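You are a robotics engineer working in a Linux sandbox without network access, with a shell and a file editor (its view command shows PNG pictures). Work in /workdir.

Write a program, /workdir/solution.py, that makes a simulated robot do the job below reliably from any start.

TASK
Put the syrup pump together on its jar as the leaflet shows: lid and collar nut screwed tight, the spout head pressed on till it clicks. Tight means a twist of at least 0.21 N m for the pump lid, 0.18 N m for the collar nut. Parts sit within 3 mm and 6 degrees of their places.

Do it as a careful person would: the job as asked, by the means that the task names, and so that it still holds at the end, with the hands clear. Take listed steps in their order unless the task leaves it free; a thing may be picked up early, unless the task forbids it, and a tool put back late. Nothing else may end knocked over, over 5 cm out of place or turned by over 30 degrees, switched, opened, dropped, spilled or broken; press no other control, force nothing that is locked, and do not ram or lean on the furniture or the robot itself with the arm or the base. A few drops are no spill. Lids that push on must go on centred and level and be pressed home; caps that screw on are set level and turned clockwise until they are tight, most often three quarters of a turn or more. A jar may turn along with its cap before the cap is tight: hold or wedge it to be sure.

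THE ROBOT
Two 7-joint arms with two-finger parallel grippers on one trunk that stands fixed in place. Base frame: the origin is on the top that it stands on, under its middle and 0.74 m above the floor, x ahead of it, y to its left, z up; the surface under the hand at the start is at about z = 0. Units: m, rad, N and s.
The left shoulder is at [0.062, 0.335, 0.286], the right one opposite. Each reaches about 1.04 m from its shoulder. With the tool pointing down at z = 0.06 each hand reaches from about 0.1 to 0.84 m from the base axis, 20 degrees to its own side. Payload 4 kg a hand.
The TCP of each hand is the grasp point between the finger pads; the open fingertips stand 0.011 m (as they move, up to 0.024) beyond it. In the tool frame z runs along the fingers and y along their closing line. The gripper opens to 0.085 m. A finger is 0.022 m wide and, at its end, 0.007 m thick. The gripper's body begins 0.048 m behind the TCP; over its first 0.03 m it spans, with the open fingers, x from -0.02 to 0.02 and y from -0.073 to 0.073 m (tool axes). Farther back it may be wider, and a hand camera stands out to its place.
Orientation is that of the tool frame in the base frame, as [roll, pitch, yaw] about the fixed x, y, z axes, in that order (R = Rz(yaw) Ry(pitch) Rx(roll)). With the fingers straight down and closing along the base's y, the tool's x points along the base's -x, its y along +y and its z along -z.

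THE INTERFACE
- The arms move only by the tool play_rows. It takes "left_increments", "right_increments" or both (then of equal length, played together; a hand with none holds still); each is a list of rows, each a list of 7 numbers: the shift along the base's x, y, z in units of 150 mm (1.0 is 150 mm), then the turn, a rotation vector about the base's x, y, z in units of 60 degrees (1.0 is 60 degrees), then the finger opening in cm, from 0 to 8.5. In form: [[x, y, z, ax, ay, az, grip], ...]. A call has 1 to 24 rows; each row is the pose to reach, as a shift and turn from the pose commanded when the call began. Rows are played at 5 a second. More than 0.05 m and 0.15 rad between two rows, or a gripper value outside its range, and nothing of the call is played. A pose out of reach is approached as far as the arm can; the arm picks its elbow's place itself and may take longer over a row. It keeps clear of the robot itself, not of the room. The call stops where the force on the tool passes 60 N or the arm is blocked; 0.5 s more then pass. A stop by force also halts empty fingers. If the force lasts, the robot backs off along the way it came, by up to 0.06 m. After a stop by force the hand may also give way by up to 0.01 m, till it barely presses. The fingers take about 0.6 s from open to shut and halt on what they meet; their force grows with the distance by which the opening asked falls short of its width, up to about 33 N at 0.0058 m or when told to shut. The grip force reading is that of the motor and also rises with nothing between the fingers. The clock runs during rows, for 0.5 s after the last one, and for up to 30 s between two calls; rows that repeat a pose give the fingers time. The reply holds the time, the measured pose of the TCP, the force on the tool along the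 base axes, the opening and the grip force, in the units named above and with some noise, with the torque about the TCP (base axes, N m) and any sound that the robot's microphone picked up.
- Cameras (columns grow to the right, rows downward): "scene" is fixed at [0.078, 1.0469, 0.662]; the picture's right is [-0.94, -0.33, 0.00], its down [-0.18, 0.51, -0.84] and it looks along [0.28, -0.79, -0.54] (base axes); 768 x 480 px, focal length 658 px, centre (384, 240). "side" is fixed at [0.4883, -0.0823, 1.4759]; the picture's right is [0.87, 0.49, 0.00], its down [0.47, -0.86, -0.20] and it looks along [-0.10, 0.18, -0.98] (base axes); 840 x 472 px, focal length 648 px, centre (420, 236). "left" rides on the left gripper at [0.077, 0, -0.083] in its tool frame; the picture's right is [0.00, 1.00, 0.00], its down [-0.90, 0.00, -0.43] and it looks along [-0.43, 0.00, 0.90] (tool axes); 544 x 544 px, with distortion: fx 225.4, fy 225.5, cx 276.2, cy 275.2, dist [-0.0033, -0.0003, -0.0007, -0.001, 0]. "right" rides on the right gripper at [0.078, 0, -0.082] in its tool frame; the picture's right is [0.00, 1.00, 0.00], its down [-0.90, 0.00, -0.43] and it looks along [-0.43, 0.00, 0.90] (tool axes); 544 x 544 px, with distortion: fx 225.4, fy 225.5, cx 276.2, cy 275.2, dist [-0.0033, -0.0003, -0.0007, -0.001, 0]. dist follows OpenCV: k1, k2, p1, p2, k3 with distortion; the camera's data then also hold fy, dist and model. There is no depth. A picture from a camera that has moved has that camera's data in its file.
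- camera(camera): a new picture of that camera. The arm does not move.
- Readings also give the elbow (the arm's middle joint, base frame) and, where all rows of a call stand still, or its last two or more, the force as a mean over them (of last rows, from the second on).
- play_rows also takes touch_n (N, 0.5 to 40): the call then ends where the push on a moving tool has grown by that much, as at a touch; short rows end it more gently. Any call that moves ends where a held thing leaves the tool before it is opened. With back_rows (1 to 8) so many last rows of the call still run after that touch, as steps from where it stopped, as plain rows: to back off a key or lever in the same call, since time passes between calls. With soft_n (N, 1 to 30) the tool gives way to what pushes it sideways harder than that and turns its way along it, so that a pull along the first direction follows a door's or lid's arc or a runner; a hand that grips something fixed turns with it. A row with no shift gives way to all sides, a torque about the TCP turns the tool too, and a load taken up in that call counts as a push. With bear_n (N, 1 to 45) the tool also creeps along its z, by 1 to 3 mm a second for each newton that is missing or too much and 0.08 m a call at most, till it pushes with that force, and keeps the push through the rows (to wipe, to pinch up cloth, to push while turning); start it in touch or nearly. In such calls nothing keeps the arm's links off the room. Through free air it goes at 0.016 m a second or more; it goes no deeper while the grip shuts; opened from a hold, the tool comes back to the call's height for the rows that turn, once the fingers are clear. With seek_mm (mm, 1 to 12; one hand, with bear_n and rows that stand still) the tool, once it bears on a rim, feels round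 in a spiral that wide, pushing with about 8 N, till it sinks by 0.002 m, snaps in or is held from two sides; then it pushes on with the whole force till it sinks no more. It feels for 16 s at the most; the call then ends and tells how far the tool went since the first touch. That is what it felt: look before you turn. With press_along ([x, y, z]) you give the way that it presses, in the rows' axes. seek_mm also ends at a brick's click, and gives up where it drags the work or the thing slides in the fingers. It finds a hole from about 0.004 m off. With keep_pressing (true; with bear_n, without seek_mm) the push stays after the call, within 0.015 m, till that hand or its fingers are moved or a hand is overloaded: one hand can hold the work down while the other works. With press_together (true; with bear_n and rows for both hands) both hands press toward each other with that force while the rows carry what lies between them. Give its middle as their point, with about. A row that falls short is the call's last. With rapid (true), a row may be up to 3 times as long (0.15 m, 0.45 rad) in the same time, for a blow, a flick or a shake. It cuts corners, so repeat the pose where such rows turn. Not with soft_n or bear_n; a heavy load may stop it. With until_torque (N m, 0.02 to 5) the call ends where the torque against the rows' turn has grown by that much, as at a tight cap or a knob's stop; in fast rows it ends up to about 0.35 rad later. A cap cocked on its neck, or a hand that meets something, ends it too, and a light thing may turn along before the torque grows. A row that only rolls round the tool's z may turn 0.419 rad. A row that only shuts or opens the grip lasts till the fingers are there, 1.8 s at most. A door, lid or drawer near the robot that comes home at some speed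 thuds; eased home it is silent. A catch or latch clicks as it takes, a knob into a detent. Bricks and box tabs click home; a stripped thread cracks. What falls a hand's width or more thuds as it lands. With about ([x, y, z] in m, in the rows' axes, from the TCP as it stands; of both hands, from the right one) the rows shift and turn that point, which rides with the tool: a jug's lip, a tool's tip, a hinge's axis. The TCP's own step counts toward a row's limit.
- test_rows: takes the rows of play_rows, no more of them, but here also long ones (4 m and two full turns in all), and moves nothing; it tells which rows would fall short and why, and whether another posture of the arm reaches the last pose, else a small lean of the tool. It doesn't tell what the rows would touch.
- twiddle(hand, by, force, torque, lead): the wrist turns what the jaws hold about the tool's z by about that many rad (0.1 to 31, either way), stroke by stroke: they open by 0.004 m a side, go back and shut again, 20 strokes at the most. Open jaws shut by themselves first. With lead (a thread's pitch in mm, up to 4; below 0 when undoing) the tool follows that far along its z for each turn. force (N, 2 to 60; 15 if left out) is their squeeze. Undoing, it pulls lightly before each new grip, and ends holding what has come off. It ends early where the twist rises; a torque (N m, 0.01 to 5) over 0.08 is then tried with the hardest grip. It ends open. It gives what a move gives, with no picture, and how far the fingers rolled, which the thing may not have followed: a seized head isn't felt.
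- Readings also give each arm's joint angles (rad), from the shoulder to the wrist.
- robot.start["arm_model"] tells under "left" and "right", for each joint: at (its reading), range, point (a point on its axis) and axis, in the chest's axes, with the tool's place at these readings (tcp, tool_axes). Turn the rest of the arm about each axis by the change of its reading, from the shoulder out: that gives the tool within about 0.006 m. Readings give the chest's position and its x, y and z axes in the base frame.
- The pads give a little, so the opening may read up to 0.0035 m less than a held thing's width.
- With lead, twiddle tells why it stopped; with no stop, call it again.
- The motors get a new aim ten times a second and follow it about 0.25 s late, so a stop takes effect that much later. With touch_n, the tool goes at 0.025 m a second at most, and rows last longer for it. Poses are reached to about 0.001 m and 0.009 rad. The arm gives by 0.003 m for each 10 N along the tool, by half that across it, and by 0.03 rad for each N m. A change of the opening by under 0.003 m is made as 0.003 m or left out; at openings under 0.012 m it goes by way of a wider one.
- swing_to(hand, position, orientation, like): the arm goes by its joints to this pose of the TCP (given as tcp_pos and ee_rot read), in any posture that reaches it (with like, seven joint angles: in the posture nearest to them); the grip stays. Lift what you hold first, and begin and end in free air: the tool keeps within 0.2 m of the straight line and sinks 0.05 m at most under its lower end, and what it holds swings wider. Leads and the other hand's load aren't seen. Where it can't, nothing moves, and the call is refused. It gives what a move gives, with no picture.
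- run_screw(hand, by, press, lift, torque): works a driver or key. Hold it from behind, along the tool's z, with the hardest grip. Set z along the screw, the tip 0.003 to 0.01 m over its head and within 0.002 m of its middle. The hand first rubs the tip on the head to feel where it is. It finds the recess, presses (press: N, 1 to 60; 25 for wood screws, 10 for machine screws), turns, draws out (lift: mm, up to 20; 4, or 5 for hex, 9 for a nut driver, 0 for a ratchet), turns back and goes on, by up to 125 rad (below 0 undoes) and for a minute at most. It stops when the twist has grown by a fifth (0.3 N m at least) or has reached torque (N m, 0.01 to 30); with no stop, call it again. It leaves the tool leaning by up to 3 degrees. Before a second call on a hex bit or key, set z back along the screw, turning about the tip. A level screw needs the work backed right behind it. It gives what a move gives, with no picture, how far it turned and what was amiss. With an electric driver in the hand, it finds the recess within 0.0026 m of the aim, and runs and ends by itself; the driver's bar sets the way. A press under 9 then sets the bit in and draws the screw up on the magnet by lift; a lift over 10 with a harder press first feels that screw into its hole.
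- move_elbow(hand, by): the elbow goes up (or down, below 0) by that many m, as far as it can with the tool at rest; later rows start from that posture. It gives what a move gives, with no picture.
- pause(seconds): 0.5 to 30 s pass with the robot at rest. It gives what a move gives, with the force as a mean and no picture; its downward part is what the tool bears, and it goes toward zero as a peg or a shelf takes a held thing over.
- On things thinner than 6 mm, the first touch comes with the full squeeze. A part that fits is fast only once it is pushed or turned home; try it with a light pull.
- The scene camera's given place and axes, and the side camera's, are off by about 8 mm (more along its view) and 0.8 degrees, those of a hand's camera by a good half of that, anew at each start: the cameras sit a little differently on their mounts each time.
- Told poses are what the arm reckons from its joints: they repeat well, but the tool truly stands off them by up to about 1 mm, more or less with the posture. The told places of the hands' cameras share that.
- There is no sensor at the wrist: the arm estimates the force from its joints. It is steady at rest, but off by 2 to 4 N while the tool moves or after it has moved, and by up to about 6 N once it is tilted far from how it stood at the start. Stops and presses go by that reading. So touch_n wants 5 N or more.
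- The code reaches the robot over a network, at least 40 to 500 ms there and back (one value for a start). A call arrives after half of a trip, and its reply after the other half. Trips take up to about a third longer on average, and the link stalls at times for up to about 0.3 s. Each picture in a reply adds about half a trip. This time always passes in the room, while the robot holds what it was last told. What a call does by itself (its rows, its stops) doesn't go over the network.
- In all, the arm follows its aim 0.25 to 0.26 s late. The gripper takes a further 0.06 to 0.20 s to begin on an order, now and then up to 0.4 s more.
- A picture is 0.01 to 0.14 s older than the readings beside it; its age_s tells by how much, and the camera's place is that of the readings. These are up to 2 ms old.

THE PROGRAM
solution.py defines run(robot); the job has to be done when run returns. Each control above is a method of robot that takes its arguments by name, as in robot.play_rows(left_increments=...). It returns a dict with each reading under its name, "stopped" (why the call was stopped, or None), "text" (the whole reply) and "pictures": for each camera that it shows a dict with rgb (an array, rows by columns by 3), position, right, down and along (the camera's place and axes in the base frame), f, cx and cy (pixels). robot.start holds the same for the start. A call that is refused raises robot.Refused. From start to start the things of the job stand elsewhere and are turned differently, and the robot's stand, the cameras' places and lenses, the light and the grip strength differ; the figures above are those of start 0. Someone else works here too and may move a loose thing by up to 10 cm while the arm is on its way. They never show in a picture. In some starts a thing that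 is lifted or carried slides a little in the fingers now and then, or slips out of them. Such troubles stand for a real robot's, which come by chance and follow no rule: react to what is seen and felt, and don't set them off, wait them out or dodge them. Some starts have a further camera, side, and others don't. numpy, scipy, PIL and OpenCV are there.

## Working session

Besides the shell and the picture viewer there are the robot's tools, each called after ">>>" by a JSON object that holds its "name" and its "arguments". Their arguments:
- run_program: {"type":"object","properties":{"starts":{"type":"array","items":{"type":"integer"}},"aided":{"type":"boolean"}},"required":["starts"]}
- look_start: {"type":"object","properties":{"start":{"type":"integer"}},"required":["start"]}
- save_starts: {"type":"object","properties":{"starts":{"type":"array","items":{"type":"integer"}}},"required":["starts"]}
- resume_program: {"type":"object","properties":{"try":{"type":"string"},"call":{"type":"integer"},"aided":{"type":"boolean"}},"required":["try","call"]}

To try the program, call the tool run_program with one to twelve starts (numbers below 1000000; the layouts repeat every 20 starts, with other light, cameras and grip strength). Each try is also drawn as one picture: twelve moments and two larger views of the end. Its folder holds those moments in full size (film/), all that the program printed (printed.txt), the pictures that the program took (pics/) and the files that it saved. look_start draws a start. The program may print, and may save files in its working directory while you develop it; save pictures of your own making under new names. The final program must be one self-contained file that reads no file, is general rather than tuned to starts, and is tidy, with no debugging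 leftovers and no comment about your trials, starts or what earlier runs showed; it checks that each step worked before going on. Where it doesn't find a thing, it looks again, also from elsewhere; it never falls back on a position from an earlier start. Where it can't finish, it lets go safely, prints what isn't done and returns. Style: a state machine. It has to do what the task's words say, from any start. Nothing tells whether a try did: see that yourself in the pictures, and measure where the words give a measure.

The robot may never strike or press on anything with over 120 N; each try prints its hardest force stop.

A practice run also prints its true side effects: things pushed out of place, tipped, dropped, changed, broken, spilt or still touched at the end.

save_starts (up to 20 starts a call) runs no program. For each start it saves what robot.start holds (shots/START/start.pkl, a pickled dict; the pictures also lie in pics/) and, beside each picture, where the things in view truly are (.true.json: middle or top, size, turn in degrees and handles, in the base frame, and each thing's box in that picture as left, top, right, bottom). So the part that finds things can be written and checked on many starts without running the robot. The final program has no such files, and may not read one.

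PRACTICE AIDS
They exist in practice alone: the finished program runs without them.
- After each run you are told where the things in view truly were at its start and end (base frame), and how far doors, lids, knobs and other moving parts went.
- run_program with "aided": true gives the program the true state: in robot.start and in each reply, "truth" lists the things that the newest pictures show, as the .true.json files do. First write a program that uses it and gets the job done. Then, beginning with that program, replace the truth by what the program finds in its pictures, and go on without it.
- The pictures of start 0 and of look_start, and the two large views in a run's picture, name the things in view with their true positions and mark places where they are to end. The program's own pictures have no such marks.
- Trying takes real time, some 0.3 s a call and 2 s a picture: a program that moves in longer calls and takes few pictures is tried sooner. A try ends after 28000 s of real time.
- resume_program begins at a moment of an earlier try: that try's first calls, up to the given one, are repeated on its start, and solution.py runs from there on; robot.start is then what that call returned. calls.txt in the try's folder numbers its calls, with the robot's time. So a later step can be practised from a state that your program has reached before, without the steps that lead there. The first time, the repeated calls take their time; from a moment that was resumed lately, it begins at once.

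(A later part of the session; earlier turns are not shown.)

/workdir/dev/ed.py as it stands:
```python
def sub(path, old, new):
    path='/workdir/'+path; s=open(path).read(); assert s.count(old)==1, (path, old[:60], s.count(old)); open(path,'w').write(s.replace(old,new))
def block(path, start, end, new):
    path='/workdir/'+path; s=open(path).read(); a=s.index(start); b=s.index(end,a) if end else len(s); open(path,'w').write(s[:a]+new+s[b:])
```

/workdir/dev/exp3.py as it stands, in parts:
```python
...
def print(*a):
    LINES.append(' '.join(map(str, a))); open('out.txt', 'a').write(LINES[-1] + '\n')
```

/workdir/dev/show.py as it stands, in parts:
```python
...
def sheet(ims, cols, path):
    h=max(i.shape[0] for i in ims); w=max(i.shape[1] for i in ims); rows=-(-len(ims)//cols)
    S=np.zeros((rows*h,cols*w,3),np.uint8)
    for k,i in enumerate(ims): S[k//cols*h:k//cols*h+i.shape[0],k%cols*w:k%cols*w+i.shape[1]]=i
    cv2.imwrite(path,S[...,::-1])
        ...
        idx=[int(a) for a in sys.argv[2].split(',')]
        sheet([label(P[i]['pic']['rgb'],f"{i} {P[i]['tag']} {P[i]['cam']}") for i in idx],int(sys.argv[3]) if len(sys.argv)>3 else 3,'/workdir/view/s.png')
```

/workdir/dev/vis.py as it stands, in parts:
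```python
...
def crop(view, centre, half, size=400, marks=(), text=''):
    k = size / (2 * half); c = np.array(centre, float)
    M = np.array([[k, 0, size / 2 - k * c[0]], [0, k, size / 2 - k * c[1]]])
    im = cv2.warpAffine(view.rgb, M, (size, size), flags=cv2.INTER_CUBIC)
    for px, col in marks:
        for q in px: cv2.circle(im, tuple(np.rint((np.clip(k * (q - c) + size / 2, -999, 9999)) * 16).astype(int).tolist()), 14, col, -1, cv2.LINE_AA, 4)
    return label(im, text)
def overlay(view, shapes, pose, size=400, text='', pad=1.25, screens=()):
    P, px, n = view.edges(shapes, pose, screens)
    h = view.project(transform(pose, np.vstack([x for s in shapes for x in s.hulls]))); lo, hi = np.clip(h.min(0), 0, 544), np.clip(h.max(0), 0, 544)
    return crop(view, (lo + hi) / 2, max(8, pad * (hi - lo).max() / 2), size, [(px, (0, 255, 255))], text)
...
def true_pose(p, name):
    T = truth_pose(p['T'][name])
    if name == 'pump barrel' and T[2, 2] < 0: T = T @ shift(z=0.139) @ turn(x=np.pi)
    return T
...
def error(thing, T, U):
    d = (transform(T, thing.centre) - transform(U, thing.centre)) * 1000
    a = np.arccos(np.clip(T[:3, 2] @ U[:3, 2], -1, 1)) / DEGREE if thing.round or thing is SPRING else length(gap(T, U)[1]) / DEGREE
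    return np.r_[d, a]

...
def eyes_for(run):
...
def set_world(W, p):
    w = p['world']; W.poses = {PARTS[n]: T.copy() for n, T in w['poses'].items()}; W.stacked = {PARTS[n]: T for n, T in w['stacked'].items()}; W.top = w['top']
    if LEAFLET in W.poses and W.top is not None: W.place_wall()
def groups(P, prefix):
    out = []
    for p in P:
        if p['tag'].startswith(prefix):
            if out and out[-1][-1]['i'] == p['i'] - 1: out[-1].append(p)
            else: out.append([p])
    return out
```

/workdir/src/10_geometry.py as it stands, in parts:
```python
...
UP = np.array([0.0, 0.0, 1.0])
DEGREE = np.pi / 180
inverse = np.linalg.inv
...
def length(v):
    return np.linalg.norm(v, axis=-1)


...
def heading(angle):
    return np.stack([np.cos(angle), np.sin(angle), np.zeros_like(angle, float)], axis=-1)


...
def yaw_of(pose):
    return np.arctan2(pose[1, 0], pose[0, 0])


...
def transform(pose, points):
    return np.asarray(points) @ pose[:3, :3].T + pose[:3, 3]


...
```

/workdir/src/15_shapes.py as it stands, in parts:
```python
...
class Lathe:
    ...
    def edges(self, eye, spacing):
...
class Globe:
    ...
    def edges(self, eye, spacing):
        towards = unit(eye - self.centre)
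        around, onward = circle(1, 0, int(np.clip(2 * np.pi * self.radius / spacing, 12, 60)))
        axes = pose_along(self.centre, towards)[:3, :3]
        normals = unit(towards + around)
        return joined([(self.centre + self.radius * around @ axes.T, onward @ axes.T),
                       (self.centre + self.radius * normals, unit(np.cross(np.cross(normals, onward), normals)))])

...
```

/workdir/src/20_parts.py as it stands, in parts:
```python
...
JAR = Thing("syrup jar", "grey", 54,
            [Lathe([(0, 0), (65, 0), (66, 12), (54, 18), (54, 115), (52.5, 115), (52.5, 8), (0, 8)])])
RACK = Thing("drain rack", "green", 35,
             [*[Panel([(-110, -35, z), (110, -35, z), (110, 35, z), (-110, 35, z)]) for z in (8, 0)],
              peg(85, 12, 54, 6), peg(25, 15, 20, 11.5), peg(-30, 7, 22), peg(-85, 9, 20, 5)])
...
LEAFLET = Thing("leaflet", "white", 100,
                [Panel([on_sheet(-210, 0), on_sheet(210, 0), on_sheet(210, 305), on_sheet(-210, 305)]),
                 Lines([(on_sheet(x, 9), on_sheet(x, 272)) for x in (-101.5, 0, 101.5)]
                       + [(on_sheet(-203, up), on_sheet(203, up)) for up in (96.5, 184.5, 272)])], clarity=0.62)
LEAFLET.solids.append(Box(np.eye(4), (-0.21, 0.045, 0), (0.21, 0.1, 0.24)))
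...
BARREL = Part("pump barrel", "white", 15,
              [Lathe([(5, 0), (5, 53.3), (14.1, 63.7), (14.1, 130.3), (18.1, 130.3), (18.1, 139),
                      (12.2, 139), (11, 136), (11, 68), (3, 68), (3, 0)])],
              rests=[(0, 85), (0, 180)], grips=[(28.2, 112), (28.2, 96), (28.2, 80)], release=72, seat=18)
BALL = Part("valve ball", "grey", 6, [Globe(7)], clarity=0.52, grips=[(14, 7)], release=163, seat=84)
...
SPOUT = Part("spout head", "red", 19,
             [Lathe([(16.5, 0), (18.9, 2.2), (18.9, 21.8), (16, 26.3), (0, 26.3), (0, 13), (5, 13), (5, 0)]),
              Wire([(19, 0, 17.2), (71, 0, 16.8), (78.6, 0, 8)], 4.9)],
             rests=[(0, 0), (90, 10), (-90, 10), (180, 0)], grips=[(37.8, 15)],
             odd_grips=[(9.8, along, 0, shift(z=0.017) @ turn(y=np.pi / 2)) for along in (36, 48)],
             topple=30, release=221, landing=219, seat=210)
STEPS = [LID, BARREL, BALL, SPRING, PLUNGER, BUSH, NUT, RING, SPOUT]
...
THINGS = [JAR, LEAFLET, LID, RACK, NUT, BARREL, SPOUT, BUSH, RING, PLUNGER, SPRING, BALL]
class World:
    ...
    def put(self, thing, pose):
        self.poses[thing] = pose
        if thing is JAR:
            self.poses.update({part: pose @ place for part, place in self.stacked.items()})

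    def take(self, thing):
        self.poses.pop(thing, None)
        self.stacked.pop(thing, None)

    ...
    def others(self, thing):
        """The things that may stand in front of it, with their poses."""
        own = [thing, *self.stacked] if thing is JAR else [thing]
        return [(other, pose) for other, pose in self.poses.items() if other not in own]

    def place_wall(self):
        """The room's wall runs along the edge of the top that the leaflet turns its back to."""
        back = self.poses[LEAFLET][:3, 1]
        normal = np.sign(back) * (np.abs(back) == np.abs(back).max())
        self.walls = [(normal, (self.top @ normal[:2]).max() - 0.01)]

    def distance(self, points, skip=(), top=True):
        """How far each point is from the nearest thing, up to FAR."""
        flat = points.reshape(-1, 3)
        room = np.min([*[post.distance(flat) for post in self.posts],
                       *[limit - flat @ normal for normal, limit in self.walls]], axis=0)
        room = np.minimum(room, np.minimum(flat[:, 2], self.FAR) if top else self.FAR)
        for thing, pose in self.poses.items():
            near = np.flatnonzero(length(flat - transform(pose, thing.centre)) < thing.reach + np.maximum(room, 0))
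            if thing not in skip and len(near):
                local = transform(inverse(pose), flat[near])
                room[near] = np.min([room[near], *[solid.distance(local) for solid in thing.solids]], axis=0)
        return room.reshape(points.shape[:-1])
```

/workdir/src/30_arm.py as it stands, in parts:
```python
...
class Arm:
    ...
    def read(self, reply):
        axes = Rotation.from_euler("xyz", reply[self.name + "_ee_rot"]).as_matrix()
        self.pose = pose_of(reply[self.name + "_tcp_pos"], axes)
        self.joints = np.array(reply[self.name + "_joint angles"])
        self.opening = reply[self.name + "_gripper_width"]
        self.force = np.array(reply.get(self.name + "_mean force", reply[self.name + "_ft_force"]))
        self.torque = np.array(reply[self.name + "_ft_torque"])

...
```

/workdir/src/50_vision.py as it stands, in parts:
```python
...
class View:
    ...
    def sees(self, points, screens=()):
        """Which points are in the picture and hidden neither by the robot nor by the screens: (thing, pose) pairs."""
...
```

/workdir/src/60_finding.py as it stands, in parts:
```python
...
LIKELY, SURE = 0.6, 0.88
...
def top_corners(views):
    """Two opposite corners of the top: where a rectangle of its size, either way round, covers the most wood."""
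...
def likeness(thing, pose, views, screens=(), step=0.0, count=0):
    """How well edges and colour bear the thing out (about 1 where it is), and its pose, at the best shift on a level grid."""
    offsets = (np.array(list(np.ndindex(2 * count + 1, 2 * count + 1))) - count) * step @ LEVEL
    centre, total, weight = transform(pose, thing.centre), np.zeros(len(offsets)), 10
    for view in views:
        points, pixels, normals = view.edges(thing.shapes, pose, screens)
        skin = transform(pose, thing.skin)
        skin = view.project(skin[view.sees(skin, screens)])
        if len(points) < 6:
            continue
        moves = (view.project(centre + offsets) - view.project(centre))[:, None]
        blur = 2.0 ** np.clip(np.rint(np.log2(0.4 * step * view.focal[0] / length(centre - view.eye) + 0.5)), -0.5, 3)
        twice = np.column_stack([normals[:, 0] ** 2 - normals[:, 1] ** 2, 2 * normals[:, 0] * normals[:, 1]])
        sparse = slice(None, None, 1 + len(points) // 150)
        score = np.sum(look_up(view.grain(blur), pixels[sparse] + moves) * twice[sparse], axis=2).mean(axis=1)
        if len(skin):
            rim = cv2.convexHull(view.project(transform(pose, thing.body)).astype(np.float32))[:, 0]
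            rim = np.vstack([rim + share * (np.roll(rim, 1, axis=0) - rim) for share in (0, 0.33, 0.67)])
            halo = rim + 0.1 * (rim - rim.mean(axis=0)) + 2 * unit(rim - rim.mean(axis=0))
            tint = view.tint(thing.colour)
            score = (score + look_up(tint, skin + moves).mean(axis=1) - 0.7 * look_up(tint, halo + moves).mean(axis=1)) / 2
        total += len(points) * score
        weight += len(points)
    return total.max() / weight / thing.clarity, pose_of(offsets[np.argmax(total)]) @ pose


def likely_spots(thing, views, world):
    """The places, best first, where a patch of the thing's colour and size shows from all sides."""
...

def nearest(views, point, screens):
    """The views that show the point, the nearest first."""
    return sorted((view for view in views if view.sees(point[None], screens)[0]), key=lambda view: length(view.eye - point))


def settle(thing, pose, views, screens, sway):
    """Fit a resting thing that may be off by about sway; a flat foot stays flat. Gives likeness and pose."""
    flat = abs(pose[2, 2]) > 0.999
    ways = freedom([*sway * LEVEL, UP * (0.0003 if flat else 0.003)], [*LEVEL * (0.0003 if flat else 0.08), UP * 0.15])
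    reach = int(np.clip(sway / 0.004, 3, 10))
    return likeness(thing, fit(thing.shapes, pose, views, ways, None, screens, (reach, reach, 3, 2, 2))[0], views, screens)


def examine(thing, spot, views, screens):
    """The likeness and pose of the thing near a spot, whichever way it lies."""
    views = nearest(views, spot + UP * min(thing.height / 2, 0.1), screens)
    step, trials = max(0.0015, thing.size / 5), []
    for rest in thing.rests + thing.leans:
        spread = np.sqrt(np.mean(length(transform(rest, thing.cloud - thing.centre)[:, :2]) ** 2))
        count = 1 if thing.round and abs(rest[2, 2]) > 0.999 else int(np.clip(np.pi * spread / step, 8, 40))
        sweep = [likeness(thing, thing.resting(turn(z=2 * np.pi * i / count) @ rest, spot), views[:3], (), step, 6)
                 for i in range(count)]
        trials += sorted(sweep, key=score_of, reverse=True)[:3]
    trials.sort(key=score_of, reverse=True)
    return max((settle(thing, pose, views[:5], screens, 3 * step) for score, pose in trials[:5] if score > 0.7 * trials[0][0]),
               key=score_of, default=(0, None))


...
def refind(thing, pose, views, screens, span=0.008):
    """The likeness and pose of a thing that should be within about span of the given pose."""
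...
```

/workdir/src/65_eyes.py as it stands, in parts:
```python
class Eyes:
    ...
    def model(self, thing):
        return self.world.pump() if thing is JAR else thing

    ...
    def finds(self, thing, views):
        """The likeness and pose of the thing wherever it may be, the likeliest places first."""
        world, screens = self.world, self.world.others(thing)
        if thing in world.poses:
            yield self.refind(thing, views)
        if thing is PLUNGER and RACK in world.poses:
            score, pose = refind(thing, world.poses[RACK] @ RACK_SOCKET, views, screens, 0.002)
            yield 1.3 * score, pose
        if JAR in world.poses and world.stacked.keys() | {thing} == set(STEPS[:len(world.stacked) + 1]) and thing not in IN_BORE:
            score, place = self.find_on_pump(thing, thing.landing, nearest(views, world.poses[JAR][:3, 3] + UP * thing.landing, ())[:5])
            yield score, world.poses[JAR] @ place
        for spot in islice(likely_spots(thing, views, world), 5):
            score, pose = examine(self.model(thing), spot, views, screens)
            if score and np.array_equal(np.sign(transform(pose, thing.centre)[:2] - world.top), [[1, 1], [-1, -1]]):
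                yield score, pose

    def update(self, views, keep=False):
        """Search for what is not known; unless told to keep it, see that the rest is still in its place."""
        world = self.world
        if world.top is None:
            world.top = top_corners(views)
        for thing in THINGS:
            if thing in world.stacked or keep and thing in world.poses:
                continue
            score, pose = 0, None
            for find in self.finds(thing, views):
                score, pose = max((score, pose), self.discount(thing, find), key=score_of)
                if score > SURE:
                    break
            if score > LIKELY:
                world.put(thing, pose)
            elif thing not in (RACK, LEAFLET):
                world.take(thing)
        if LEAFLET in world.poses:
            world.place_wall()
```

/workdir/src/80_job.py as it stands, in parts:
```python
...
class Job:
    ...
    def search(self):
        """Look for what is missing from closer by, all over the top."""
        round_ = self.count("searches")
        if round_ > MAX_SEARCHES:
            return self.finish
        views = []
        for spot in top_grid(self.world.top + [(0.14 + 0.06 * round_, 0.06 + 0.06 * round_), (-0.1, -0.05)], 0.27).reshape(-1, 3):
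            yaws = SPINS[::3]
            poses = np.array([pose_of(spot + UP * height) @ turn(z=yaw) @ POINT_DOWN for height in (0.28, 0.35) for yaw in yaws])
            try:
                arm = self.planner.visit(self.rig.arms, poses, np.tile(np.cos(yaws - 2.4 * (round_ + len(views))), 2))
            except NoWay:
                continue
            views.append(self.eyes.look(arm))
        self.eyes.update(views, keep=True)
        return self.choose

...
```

```bash
cd /workdir && export OMP_NUM_THREADS=1 && cat > /tmp/e.py <<'EOF'
exec(open('/workdir/dev/ed.py').read())
sub('src/65_eyes.py', '''            if score and np.array_equal(np.sign(transform(pose, thing.centre)[:2] - world.top), [[1, 1], [-1, -1]]):
                yield score, pose
''', '''            if score and world.has_room_for(thing, pose):
                yield score, pose
''')
sub('src/20_parts.py', '''    def distance(self, points, skip=(), top=True):
''', '''    def has_room_for(self, thing, pose):
        """Whether the thing can be there: on the top, and for a part not inside the jar, the leaflet or the robot."""
        centre = transform(pose, thing.centre)[:2]
        if (centre < self.top[0]).any() or (centre > self.top[1]).any():
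            return False
        return thing not in STEPS or self.distance(transform(pose, thing.cloud), [RACK, *STEPS], False, []).min() > -0.006

    def distance(self, points, skip=(), top=True):
''')
EOF
grep -n "walls" src/*.py; cat > dev/t_survey2.py <<'EOF'
exec(open('/workdir/dev/vis.py').read())
runs = sorted(os.path.basename(d) for a in sys.argv[2:] for d in glob.glob(f'/workdir/runs/{a}*'))
for run in runs[int(sys.argv[1])::2]:
    P,eyes,look=eyes_for(run)
    for gi,S in enumerate(groups(P,'survey')):
        V=[look(p) for p in S]; TT={}
        for p in S: TT.update(p['T'])
        W=eyes.world
        if gi: set_world(W,S[0])
        t0=time.time(); eyes.update(V); out=[]
        for th in THINGS:
            if th in W.stacked: continue
            if th not in W.poses: out.append(th.name+' MISSING'+'(unseen)'*(th.name not in TT)); continue
            T=W.poses[th]; sc=likeness(th,T,nearest(V,transform(T,th.centre),())[:5],W.others(th))[0]
            e=error(th,T,true_pose(dict(T=TT),th.name)) if th.name in TT else np.zeros(4)
            if th is RACK or th is JAR or th is BALL: e[3]=0
            if th is BARREL: e[3]=min(e[3],abs(180-e[3])); e[:3]*=0.1
            if length(e[:3])>4 or e[3]>7: out.append(f"{th.name.split()[-1][:4]} {sc:.2f} BAD{e.round()}")
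        print(run[4:],gi,round(time.time()-t0),' '.join(out),flush=True)
EOF
(timeout 570 python3 dev/t_survey2.py 0 014 > /tmp/s0.txt 2>&1 &); timeout 570 python3 dev/t_survey2.py 1 014 2>&1 | cut -c1-200; sleep 15; cut -c1-200 /tmp/s0.txt
```

```text
src/20_parts.py:137:        self.walls = [(np.array([1, 0, 0]), 0.6), (np.array([0, -1, 0]), 0.45)]
src/20_parts.py:167:        self.walls = [(normal, (self.top @ normal[:2]).max() - 0.01)]
src/20_parts.py:173:                       *[limit - flat @ normal for normal, limit in self.walls]], axis=0)
start74 0 9 
start74 1 6 
start74 2 3 
start76 0 9 
start76 1 3 
start76 2 3 
start76 3 3 
start78 0 9 
start78 1 3 
start80 0 10 leaf 0.69 BAD[110.   5.  -2.  95.]
start80 1 12 lid 0.77 BAD[-124.  433.   -6.  164.]
start82 0 9 
start82 1 4 
start91 0 9 
start91 1 5 
start73 0 13 head 0.95 BAD[ 1.  5. -0.  2.] spri 1.09 BAD[ 1. -4. -1.  0.]
start73 1 4 head 0.98 BAD[ 0.  5. -0.  2.]
start73 2 5 head 0.75 BAD[3. 6. 0. 8.]
start73 3 5 head 0.77 BAD[4. 6. 0. 7.]
start73 4 5 head 0.76 BAD[3. 6. 0. 8.]
start73 5 5 head 0.78 BAD[4. 6. 0. 7.]
start75 0 9 
start77 0 9 
start77 1 4 
start79 0 9 
start81 0 12 head 0.84 BAD[-4. -0.  4. 90.]
start81 1 7 
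start83 0 9 
```

```bash
cd /workdir && export OMP_NUM_THREADS=1 && cat > /tmp/t.py <<'EOF'
exec(open('/workdir/dev/vis.py').read())
P,eyes,look=eyes_for('014_start80'); S=groups(P,'survey')[0]; V=[look(p) for p in S]; TT={}
for p in S: TT.update(p['T'])
W=eyes.world; eyes.update(V); print(W.top, W.walls, TT['leaflet'])
U=true_pose(dict(T=TT),'leaflet'); T=W.poses[LEAFLET]; print(T,U)
W.take(LEAFLET)
print('true', likeness(LEAFLET,U,nearest(V,transform(U,LEAFLET.centre),())[:5],W.others(LEAFLET))[0], refind(LEAFLET,U,V,W.others(LEAFLET))[0])
for sc,pose in eyes.finds(LEAFLET,V): print(round(sc,2), pose[:3,3], yaw_of(pose)/DEGREE)
ims=[crop(v,(272,272),272,400,[(v.edges(LEAFLET.shapes,T)[1],(0,255,255)),(v.edges(LEAFLET.shapes,U)[1],(255,0,255))]) for v in V]
sheet(ims,4,'/workdir/view/s.png')
EOF
sed -n 1,30p dev/show.py | grep -n "def " ; python3 /tmp/t.py; grep -n "leaflet\|top" runs/014_start80/out.txt | head
```

```text
2:def pics(run):
10:def sheet(ims, cols, path):
15:def label(im,t):
[[-0.09 -0.44]
 [ 0.79  0.81]] [(array([-0., -1.,  0.]), np.float64(0.43000000000002747))] {'name': 'leaflet', 'centre': [0.645, 0.49, 0.133], 'size': [0.42, 0.193, 0.265], 'yaw': -91.0, 'tilt': 0, 'foot_top_z': [0.0, 0.265]}
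[[-0.99 -0.11 -0.    0.73]
 [ 0.11 -0.99  0.    0.48]
 [-0.    0.    1.   -0.  ]
 [ 0.    0.    0.    1.  ]] [[-0.02  1.    0.    0.65]
 [-1.   -0.02  0.    0.49]
 [ 0.    0.    1.    0.  ]
 [ 0.    0.    0.    1.  ]]
true 0.0 1.0861896477143118
1.07 [ 0.65  0.49 -0.  ] -90.71437138862802
0.69 [ 0.73  0.48 -0.  ] 173.74980491296878
-0.02 [-0.01  0.28 -0.  ] -68.84340887047381
3:      top [ -9. -44.  79.  81.] walls [(array([-0., -1.,  0.]), np.float64(0.43000000000002747))]
5:       leaflet [733.6 475.4  -1. ] err [110.4   4.7  -1.5] 95.2deg
25:   #38 play_rows: heard: thud | stopped in row 24 (left hand): the held thing left the tool; the commanded pose is now the measured one
26:align: a move ended early: stopped in row 24 (left hand): the held thing left the tool; the commanded pose is now the measured one
30:      top [ -9. -44.  79.  81.] walls [(array([ 1., -0., -0.]), np.float64(0.7750000000000006))]
32:       leaflet [645.7 493.   -1. ] err [ 0.7  3.1 -1.5] 0.2deg
48:      top [ -9. -44.  79.  81.] walls [(array([ 1., -0., -0.]), np.float64(0.7750000000000006))]
50:       leaflet [643.9 492.2  -0.7] err [-1.1  2.3 -1.2] 0.1deg
66:      top [ -9. -44.  79.  81.] walls [(array([ 1., -0., -0.]), np.float64(0.7750000000000006))]
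68:       leaflet [643.6 491.9  -0.5] err [-1.4  2.  -1. ] 0.2deg
```

```bash
cd /workdir && export OMP_NUM_THREADS=1 && cat > /tmp/t.py <<'EOF'
exec(open('/workdir/dev/vis.py').read())
for run in sorted(os.path.basename(d) for a in ('010','013','014') for d in glob.glob(f'/workdir/runs/{a}*'))[int(sys.argv[1])::2]:
    P,eyes,look=eyes_for(run); S=groups(P,'survey')[0]; V=[look(p) for p in S]; TT={}
    for p in S: TT.update(p['T'])
    W=eyes.world; W.top=top_corners(V); W.put(JAR,true_pose(dict(T=TT),JAR.name))
    U=true_pose(dict(T=TT),'leaflet'); out=[]
    for spot in islice(likely_spots(LEAFLET,V,W),4):
        sc,pose=examine(LEAFLET,spot,V,W.others(LEAFLET))
        out.append(f"{(transform(inverse(U),spot)[:2]*1000).round()} {sc:.2f}"+(' ok' if sc and length(error(LEAFLET,pose,U))<10 else ''))
        if sc>0.88: break
    print(run[4:],U[:2,3],round(yaw_of(U)/DEGREE),' | '.join(out),flush=True)
EOF
(python3 /tmp/t.py 0 > /tmp/s0.txt &); python3 /tmp/t.py 1; sleep 5; cat /tmp/s0.txt
```

```text
start41 [ 0.67 -0.34] 172 [32.  2.] 0.98 okTraceback (most recent call last):
  File "/tmp/t.py", line 6, in <module>
    U=true_pose(dict(T=TT),'leaflet'); out=[]
  File "<string>", line 39, in true_pose
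KeyError: 'leaflet'
Traceback (most recent call last):
  File "/tmp/t.py", line 6, in <module>
    U=true_pose(dict(T=TT),'leaflet'); out=[]
  File "<string>", line 39, in true_pose
KeyError: 'leaflet'
```

View /workdir/view/s.png

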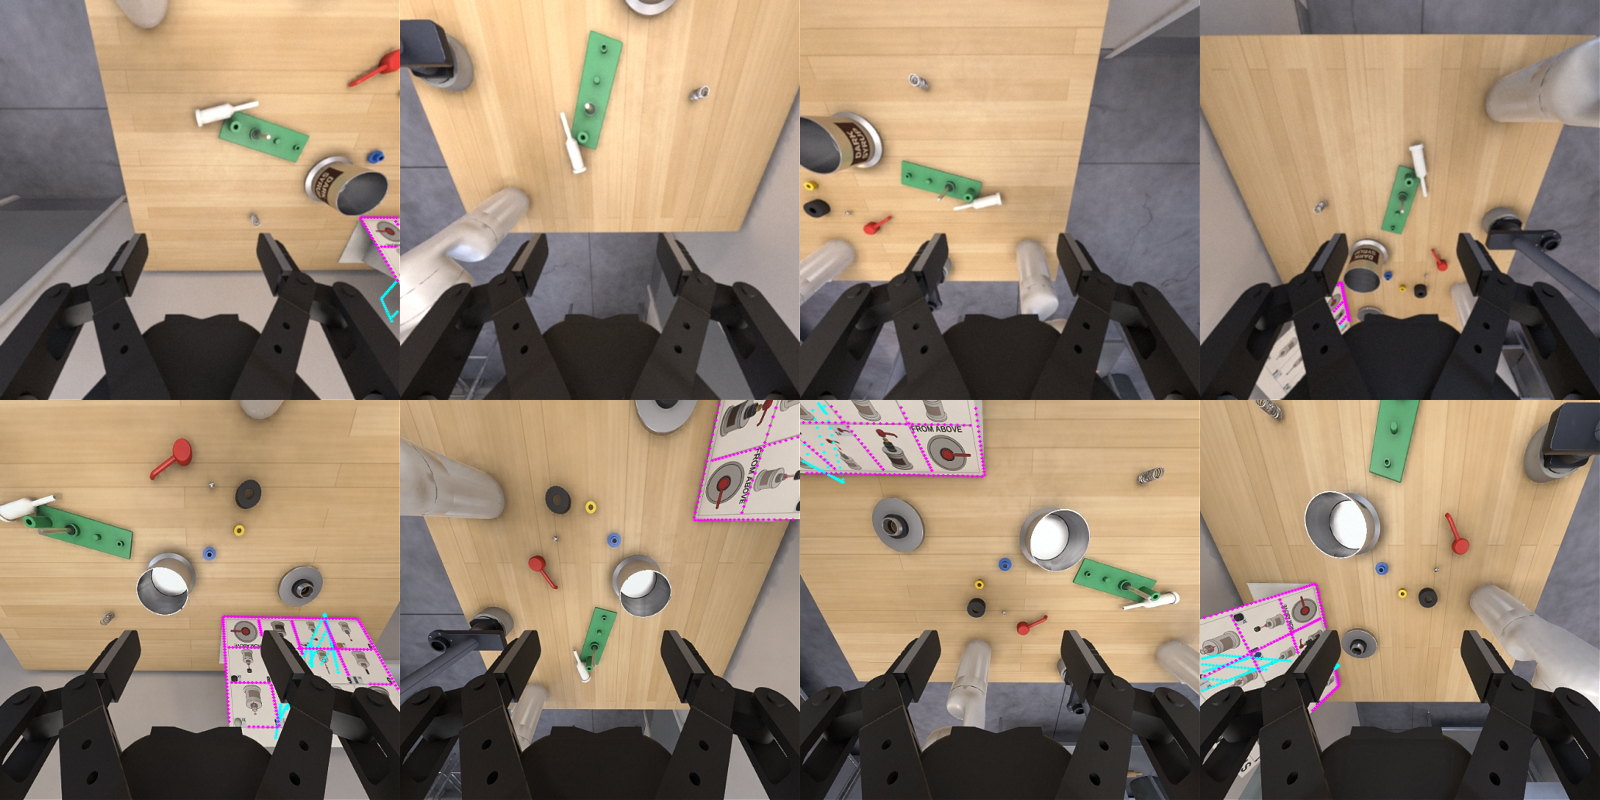

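```bash
cd /workdir && export OMP_NUM_THREADS=1 && cat > dev/t_leaf.py <<'EOF'
exec(open('/workdir/dev/vis.py').read())
for run in sorted(os.path.basename(d) for a in ('010','013','014') for d in glob.glob(f'/workdir/runs/{a}*'))[int(sys.argv[1])::2]:
    P,eyes,look=eyes_for(run); S=groups(P,'survey')[0]; V=[look(p) for p in S]; TT={}
    for p in P[::-1]: TT.update(p['T'])
    W=eyes.world; W.top=top_corners(V); W.put(JAR,true_pose(dict(T=TT),JAR.name))
    U=true_pose(dict(T=TT),'leaflet') if 'leaflet' in TT else np.eye(4); out=[]
    for spot in islice(likely_spots(LEAFLET,V,W),4):
        sc,pose=examine(LEAFLET,spot,V,W.others(LEAFLET))
        out.append(f"{(transform(inverse(U),spot)[:2]*1000).round().astype(int)} {sc:.2f}"+(' ok' if sc and length(error(LEAFLET,pose,U))<10 else ''))
        if sc>0.88: break
    print(run[9:],(W.top.ravel()*100).round().astype(int),U[:2,3],round(yaw_of(U)/DEGREE),' | '.join(out),flush=True)
EOF
(python3 dev/t_leaf.py 0 > /tmp/s0.txt &); python3 dev/t_leaf.py 1; sleep 8; cat /tmp/s0.txt
```

```text
42 [-14 -48 111  40] [ 0.76 -0.33] -176 [29 -5] 1.03 ok
44 [-15 -59  73  66] [0.46 0.4 ] -79 [-11  18] 1.01 ok
47 [ -9 -49  79  76] [0.64 0.41] -90 [  8 -19] 1.06 ok
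50 [-15 -49  73  76] [0.54 0.37] -90 [-30   6] 0.96 ok
56 [-10 -59  78  66] [0.64 0.3 ] -86 [-19  -8] 1.01 ok
62 [-14 -48 111  40] [ 0.76 -0.33] -176 [59 -2] 0.85 | [ 812 -697] 0.31 | [-136 -159] 0.91
64 [-15 -59  73  66] [0.46 0.4 ] -79 [-2 14] 1.16 ok
66 [-10 -60  78  65] [0.63 0.25] -94 [-7  8] 0.97 ok
68 [ -9 -65  79  60] [0.64 0.29] -89 [ 1 -9] 1.09 ok
70 [-14 -49  74  76] [0.54 0.37] -90 [-20   8] 0.96 ok
72 [-13 -48 112  40] [ 0.62 -0.34] -177 [6 8] 1.07 ok
74 [ -9 -49  79  76] [0.64 0.44] -92 [-14 -21] 1.04 ok
76 [ -9 -60  79  65] [0.64 0.3 ] -86 [ 2 -6] 0.98 ok
78 [ -9 -49  79  76] [0.61 0.33] -103 [20 -1] 0.97 ok
80 [ -9 -44  79  81] [0.65 0.49] -91 [ 35 -21] 0.59 | [655 124] 0.62 | [-280   60] 0.90
82 [-14 -48 111  40] [ 0.76 -0.33] -176 [30  9] 0.88
91 [ -9 -54  79  71] [0.59 0.42] -95 [ 5 -7] 0.96 ok
41 [-14 -48 111  40] [ 0.67 -0.34] 172 [32  2] 0.98 ok
43 [-14 -48 111  40] [ 0.8  -0.33] 177 [66 12] 0.89
45 [-14 -44  74  81] [0.56 0.4 ] -92 [10  3] 0.94 ok
49 [-10 -54  78  71] [0.65 0.34] -85 [ 7 -9] 1.09 ok
51 [-10 -54  78  71] [0.59 0.42] -95 [16 -8] 0.99 ok
61 [-14 -48 111  40] [ 0.67 -0.34] 172 [-12   8] 1.02 ok
63 [-14 -48 111  40] [ 0.8  -0.33] 177 [29 14] 1.15 ok
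65 [-15 -44  73  81] [0.56 0.4 ] -92 [ 7 -1] 0.99 ok
67 [-10 -49  78  76] [0.64 0.41] -90 [ 24 -22] 0.99 ok
69 [ -9 -54  79  71] [0.65 0.34] -85 [-7 -9] 1.10 ok
71 [ -9 -54  79  71] [0.59 0.42] -95 [ -31 -184] 0.49 | [ 667 -599] 0.75 | [ 291 -632] 0.52 | [ 961 -316] 0.68
73 [-14 -48 111  40] [ 0.76 -0.33] 178 [71 -9] 0.98 ok
75 [-20 -49  68  76] [0.55 0.35] -87 [-24   8] 1.07 ok
77 [ -9 -44  79  81] [0.61 0.51] -92 [ -8 -27] 1.05 ok
79 [-15 -60  73  65] [0.58 0.24] -80 [-16   5] 1.04 ok
81 [-13 -48 112  40] [ 0.67 -0.34] 172 [22  1] 0.93 ok
83 [-13 -48 112  40] [ 0.8  -0.33] 177 [62  4] 1.02 ok
```

```bash
cd /workdir && export OMP_NUM_THREADS=1 && cat > dev/t_leaf.py <<'EOF'
exec(open('/workdir/dev/vis.py').read())
src=open('/workdir/src/60_finding.py').read().replace("np.zeros(len(offsets)), 10\n","np.zeros(len(offsets)), (300 if thing is LEAFLET else 10)\n"); exec(src)
for run in sorted(os.path.basename(d) for a in sys.argv[2:] for d in glob.glob(f'/workdir/runs/{a}*'))[int(sys.argv[1])::2]:
    P,eyes,look=eyes_for(run); S=groups(P,'survey')[0]; V=[look(p) for p in S]; TT={}
    for p in P[::-1]: TT.update(p['T'])
    W=eyes.world; W.top=top_corners(V); W.put(JAR,true_pose(dict(T=TT),JAR.name))
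    U=true_pose(dict(T=TT),'leaflet') if 'leaflet' in TT else np.eye(4); out=[]; t0=time.time()
    n=sum(len(v.edges(LEAFLET.shapes,U,W.others(LEAFLET))[0]) for v in nearest(V,U[:3,3]+UP*.1,())[:5])
    for spot in islice(likely_spots(LEAFLET,V,W),3):
        sc,pose=examine(LEAFLET,spot,V,W.others(LEAFLET))
        out.append(f"{(transform(inverse(U),spot)[:2]*1000).round().astype(int)} {sc:.2f}"+(' ok' if sc and length(error(LEAFLET,pose,U))<10 else f' {error(LEAFLET,pose,U).round()}' if sc>0.5 else ''))
    print(run[9:],n,round(refind(LEAFLET,U,V,W.others(LEAFLET))[0],2),' | '.join(out),flush=True)
EOF
R="010_start43 010_start45 013_start62 013_start71 014_start80 014_start82 014_start81 014_start83 014_start73 014_start91"; (python3 dev/t_leaf.py 0 $R > /tmp/s0.txt &); python3 dev/t_leaf.py 1 $R; sleep 4; cat /tmp/s0.txt; grep -n "leaflet" runs/013_start71/out.txt | head -3
```

```text
45 641 0.73 [10  3] 0.65 ok | [-248 -516] 0.05 | [ 220 -670] 0.28
71 546 0.68 [ -31 -184] 0.36 | [ 667 -599] 0.45 | [ 291 -632] 0.11
80 0 0.72 [ 35 -21] 0.23 | [655 124] 0.30 | [-280   60] 0.23
82 492 0.81 [30  9] 0.57 [-31.  -3.  -1.   0.] | [ 810 -715] 0.04 | [ 840 -311] 0.15
91 563 0.77 [ 5 -7] 0.63 ok | [ 292 -631] 0.37 | [ 670 -598] 0.37
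43 351 0.66 [66 12] 0.57 [-60.   2.  -1.   0.] | [ 897 -181] 0.20 | [ -23 -451] 0.21
62 438 0.73 [59 -2] 0.57 [-54.  -6.  -1.   0.] | [ 812 -697] 0.05 | [-136 -159] 0.44
73 620 0.77 [71 -9] 0.67 ok | [ 856 -201] 0.25 | [ 873 -589] 0.13
81 678 0.76 [22  1] 0.69 ok | [ 810 -513] 0.10 | [ 754 -145] 0.13
83 360 0.66 [62  4] 0.61 ok | [ 925 -558] 0.16 | [ 898 -190] 0.25
5:       leaflet MISSING no truth
19:       leaflet [592.4 421.3  -1. ] err [ 1.4 -0.8 -1.5] 0.2deg
187:       leaflet [593.  421.7  -1.1] err [ 2.  -0.3 -1.6] 0.1deg
```

```bash
cd /workdir && export OMP_NUM_THREADS=1 && cat > /tmp/e.py <<'EOF'
exec(open('/workdir/dev/ed.py').read())
sub('src/65_eyes.py', '''        for spot in islice(likely_spots(thing, views, world), 5):
            score, pose = examine(self.model(thing), spot, views, screens)
            if score and np.array_equal(np.sign(transform(pose, thing.centre)[:2] - world.top), [[1, 1], [-1, -1]]):
                yield score, pose
''', '''        spots = list(islice(likely_spots(thing, views, world), 5))
        if thing is LEAFLET:
            spots[1:1] = [spot + 0.12 * heading(angle) for spot in spots[:1] for angle in np.arange(4) * np.pi / 2]
        for spot in spots:
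            score, pose = examine(self.model(thing), spot, views, screens)
            if thing is LEAFLET and score > LIKELY / 2:
                score, pose = refind(thing, pose, views, screens, 0.09)
            if score and world.has_room_for(thing, pose):
                yield score, pose
''')
sub('src/20_parts.py', '''    def distance(self, points, skip=(), top=True):
''', '''    def has_room_for(self, thing, pose):
        """Whether the thing can be there: on the top, and for a part not inside the jar or the leaflet."""
        centre = transform(pose, thing.centre)[:2]
        if (centre < self.top[0]).any() or (centre > self.top[1]).any():
            return False
        return thing not in STEPS or all(
            solid.distance(transform(inverse(self.poses[big]) @ pose, thing.cloud)).min() > -0.003
            for big in (JAR, LEAFLET) if big in self.poses for solid in big.solids)

    def distance(self, points, skip=(), top=True):
''')
sub('src/20_parts.py', '''        """The room's wall runs along the edge of the top that the leaflet turns its back to."""
        back = self.poses[LEAFLET][:3, 1]
        normal = np.sign(back) * (np.abs(back) == np.abs(back).max())
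        self.walls''', '''        """The room's wall runs along that long edge of the top which the leaflet stands nearer to."""
        across = np.eye(3)[np.argmin(self.top[1] - self.top[0])]
        normal = across * np.sign((self.poses[LEAFLET][:2, 3] - self.top.mean(axis=0)) @ across[:2])
        self.walls''')
sub('src/60_finding.py', '''np.zeros(len(offsets)), 10
''', '''np.zeros(len(offsets)), 200 if thing is LEAFLET else 10
''')
sub('src/60_finding.py', '''def nearest(views, point, screens):
    """The views that show the point, the nearest first."""
    return sorted((view for view in views if view.sees(point[None], screens)[0]), key=lambda view: length(view.eye - point))
''', '''def nearest(views, point, screens=()):
    """The five views nearest to the point; those that show it come first."""
    return sorted(views, key=lambda view: length(view.eye - point) + (not view.sees(point[None], screens)[0]))[:5]
''')
sub('src/60_finding.py', '''    centre = transform(pose, thing.centre)
    views = sorted(views, key=lambda view: length(view.eye - centre) + (not view.sees(centre[None])[0]))[:5]
''', '''    views = nearest(views, transform(pose, thing.centre))
''')
sub('src/60_finding.py', "settle(thing, pose, views[:5], screens, 3 * step)", "settle(thing, pose, views, screens, 3 * step)")
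sub('src/65_eyes.py', "nearest(views, world.poses[JAR][:3, 3] + UP * thing.landing, ())[:5])", "nearest(views, world.poses[JAR][:3, 3] + UP * thing.landing))")
sub('src/20_parts.py', "clarity=0.62)", "clarity=0.5)")
sub('src/80_job.py', "for height in (0.28, 0.35)", "for height in (0.31, 0.37)")
EOF
python3 /tmp/e.py; cat > dev/t_leaf.py <<'EOF'
exec(open('/workdir/dev/vis.py').read())
for run in sorted(os.path.basename(d) for a in sys.argv[2:] for d in glob.glob(f'/workdir/runs/{a}*'))[int(sys.argv[1])::2]:
    P,eyes,look=eyes_for(run); S=groups(P,'survey')[0]; V=[look(p) for p in S]; TT={}
    for p in P[::-1]: TT.update(p['T'])
    W=eyes.world; W.top=top_corners(V); W.put(JAR,true_pose(dict(T=TT),JAR.name))
    U=true_pose(dict(T=TT),'leaflet') if 'leaflet' in TT else np.eye(4); out=[]; t0=time.time()
    for sc,pose in eyes.finds(LEAFLET,V):
        out.append(f"{sc:.2f}"+('+' if length(error(LEAFLET,pose,U))<10 else f'{error(LEAFLET,pose,U).round()}' if sc>0.55 else ''))
    print(run[9:],round(time.time()-t0),' '.join(out),flush=True)
EOF
R="010 013 014"; (python3 dev/t_leaf.py 0 $R > /tmp/s0.txt &); python3 dev/t_leaf.py 1 $R; sleep 10; cat /tmp/s0.txt
```

```text
42 4 0.98+ 0.98+ 0.98+ 0.81[-60.  -4.  -1.   0.] 0.58[ -34. -149.   -1.   67.] 0.23 0.02 0.16
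44 5 1.21+ 0.61[ 19. 164.  -1. 130.] 0.82[-22. 106.  -2.   0.] 1.22+ 1.22+ 0.30 0.08 0.53
47 4 1.08+ 1.08+ 0.77[  5. 108.  -2.   1.] 1.08+ 0.79[   1. -109.   -1.    0.] 0.73[  98. -625.   -1.  180.] 0.13 0.24 0.03
50 4 1.00+ 0.56[ 65. -10.  -1.   0.] 0.68[  0. 108.  -1.   1.] 1.00+ 0.75[   0. -109.   -1.    0.] 0.61[-595. -127.   -1.    0.] 0.62[-593. -602.   -2.    1.] 0.39
56 4 1.07+ 1.08+ 0.47 1.09+ 0.84[   7. -103.   -1.    1.] 0.66[  80. -530.   -2.  176.] 0.15 0.38
62 4 0.81[-33.  -3.  -1.   0.] 1.02+ 0.78[41.  3. -1.  0.] 0.77[-16. -34.  -1.  12.] 0.64[ 43. -97.  -2.  12.] 0.79[73.  5. -1.  0.]
64 4 1.28+ 0.55 0.85[-19. 105.  -1.   1.] 1.26+ 1.26+ 0.21 0.77[ 224. -615.   -1.  169.] 0.06
66 5 1.06+ 0.55[161.  96.  -2.  94.] 0.77[  9. 105.  -1.   0.] 1.06+ 0.88[  -7. -102.   -1.    1.] 0.22 0.43 0.10
68 5 1.15+ 1.15+ 0.60[ 34. 112.  -1. 126.] 1.16+ 0.89[   3. -110.   -1.    0.] 0.74[  91. -513.   -1.  179.] 0.14
70 4 1.09+ 0.52 1.09+ 0.60[ 8.  4. -1. 11.] 0.82[   1. -103.   -1.    1.] 0.49 0.62[ 130. -575.   -2.  180.] 0.59[146. 306.  -1.  50.] 0.08
72 4 1.11+ 1.11+ 1.10+ 1.10+ 0.55[  -2. -111.   -1.  126.] 0.25
74 4 1.09+ 0.43 0.81[  6. 108.  -2.   0.] 1.09+ 0.77[  -2. -108.   -1.    0.] 0.61[  86. -647.   -2.  178.] 0.18
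76 4 1.02+ 0.79[  4. -62.  -1.   0.] 0.45 1.02+ 0.85[   7. -101.   -1.    1.] 0.42 0.80[  92. -527.   -2.  177.] 0.40
78 4 1.01+ 1.01+ 0.71[ 24. 107.  -1.   1.] 1.00+ 0.45 0.53 0.50 0.61[ 112. -537.   -1.  167.] 0.17
80 4 0.52 0.61[151. -58.  -2. 108.] 0.70[ 2. 73. -1.  0.] 1.01+ 0.49 0.48 0.07
82 3 0.83[-31.  -2.  -2.   0.] 0.66[ 59. -25.  -1.  11.] 1.11+ 0.77[-25. -10.  -1.   8.] 0.57[ 23. -28.  -1. 157.] 0.64[169.  12.  -1.   0.] 0.51
91 4 1.00+ 0.42 0.73[ 10. 109.  -1.   1.] 0.99+ 1.01+ 0.53 0.14
41 4 1.04+ 0.91[67. -8. -1.  0.] 1.03+ 0.62[-30. -33.  -2.  17.] 0.61[  24. -123.   -2.   37.] 0.24 0.15
43 3 0.95+ 0.92+ 0.92+ 0.80[-61.   2.  -1.   0.] 0.54 0.22 0.25
45 4 0.98+ 0.55 0.52 0.98+ 0.99+ 0.07 0.49 0.54
49 4 1.12+ 0.92[  11. -101.   -1.    0.] 0.62[  8. 105.  -2.   6.] 1.12+ 0.92[  11. -101.   -1.    0.] 0.42 0.43 0.24 0.66[  72. -557.   -1.  175.]
51 4 1.05+ 0.53 0.76[ 10. 108.  -2.   0.] 1.05+ 0.55[ 158. -139.   -2.   93.] 0.63[ 129. -618.   -2.  175.] 0.37
61 4 1.07+ 0.90[65. -8. -2.  0.] 1.07+ 0.84[-32.   5.  -2.   0.] 0.72[ 18. -42.  -2.   2.] 0.36
63 3 1.06+ 0.78[75. -4. -2.  0.] 1.07+ 0.81[-108.    6.   -1.    0.] 0.70[-15. -73.  -1.  19.] 0.22
65 4 1.04+ 0.54 0.77[  1. 108.  -1.   2.] 1.05+ 1.04+ 0.53 0.55 0.71[ 121. -615.   -2.  178.]
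67 4 1.01+ 0.51 0.73[  3. 109.  -1.   1.] 1.01+ 0.74[  -2. -108.   -1.    0.] 0.72[  97. -622.   -2.  180.] 0.34
69 4 1.09+ 1.09+ 0.71[ -4. 106.  -1.   2.] 1.09+ 0.95[   9. -101.   -1.    0.] 0.55[-650. -598.   -1.    5.] 0.56[-652.  -43.   -2.    5.] 0.57[-342. -809.   -1.   85.] 0.69[  80. -551.   -1.  178.]
71 4 0.44 0.92+ 0.46 0.44 0.58[-10.   9.  -1.   9.] 0.64[-590. -687.   -2.    5.] 0.17 0.66[ 132. -641.   -2.  175.]
73 4 0.96+ 0.70[105. -14.  -1.   4.] 1.04+ 0.81[-60.   2.  -1.   0.] 0.80[74. -4. -1.  0.]
75 4 1.12+ 0.50 0.78[ -4. 105.  -1.   1.] 1.12+ 0.88[   5. -104.   -1.    1.] 0.26
77 3 1.01+ 0.53 0.59[  2. 161.  -1.   0.] 0.69[  1. 110.  -1.   1.] 0.58[ 25. -16.  -1.  10.] 0.67[ 121. -626.   -2.  178.] 0.29 0.05
79 4 1.12+ 1.12+ 1.12+ 1.12+ 0.89[  17. -103.   -1.    0.]
81 4 1.01+ 0.86[43. -5. -1.  0.] 0.86[43. -5. -1.  0.] 0.63[-25. -48.  -2.  17.] 0.61[  35. -139.   -1.   37.] 0.15 0.13 0.54 0.16
83 3 0.95+ 0.95+ 0.95+ 0.95+ 0.63[ -76. -115.   -1.   39.] 0.24 0.32
```

```bash
cd /workdir && export OMP_NUM_THREADS=1 && cat > /tmp/e.py <<'EOF'
exec(open('/workdir/dev/ed.py').read())
sub('src/65_eyes.py', "                if score > SURE:\n", "                if score > SURE and thing is not LEAFLET:\n")
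EOF
python3 /tmp/e.py; cat > /tmp/t.py <<'EOF'
exec(open('/workdir/dev/vis.py').read())
P,eyes,look=eyes_for('014_start81'); S=groups(P,'survey')[0]; V=[look(p) for p in S]; TT={}
for p in S: TT.update(p['T'])
W=eyes.world; eyes.update(V); print(TT['spout head'])
U=true_pose(dict(T=TT),'spout head'); T=W.poses[SPOUT]; print(T,U)
W.take(SPOUT)
print('true', refind(SPOUT,U,V,W.others(SPOUT))[0], 'false', refind(SPOUT,T,V,W.others(SPOUT))[0])
for spot in islice(likely_spots(SPOUT,V,W),2): print(spot, transform(U,SPOUT.centre))
VV=nearest(V,U[:3,3])
ims=[overlay(v,SPOUT.shapes,X,260) for X in (T,U) for v in VV]
sheet(ims,5,'/workdir/view/s.png')
EOF
python3 /tmp/t.py
```

```text
{'name': 'spout head', 'centre': [0.799, 0.02, 0.013], 'size': [0.102, 0.038, 0.026], 'yaw': 101.0, 'tilt': 0, 'foot_top_z': [0.0, 0.026]}
[[-0.05 -0.04  1.    0.79]
 [ 0.99  0.14  0.06 -0.01]
 [-0.14  0.99  0.03  0.02]
 [ 0.    0.    0.    1.  ]] [[-0.19 -0.98  0.    0.81]
 [ 0.98 -0.19  0.   -0.01]
 [ 0.    0.    1.    0.  ]
 [ 0.    0.    0.    1.  ]]
true 0.9423412747773784 false 0.8508046062453893
[ 0.81 -0.01  0.  ] [ 0.81 -0.01  0.01]
[0.8  0.05 0.  ] [ 0.81 -0.01  0.01]
```

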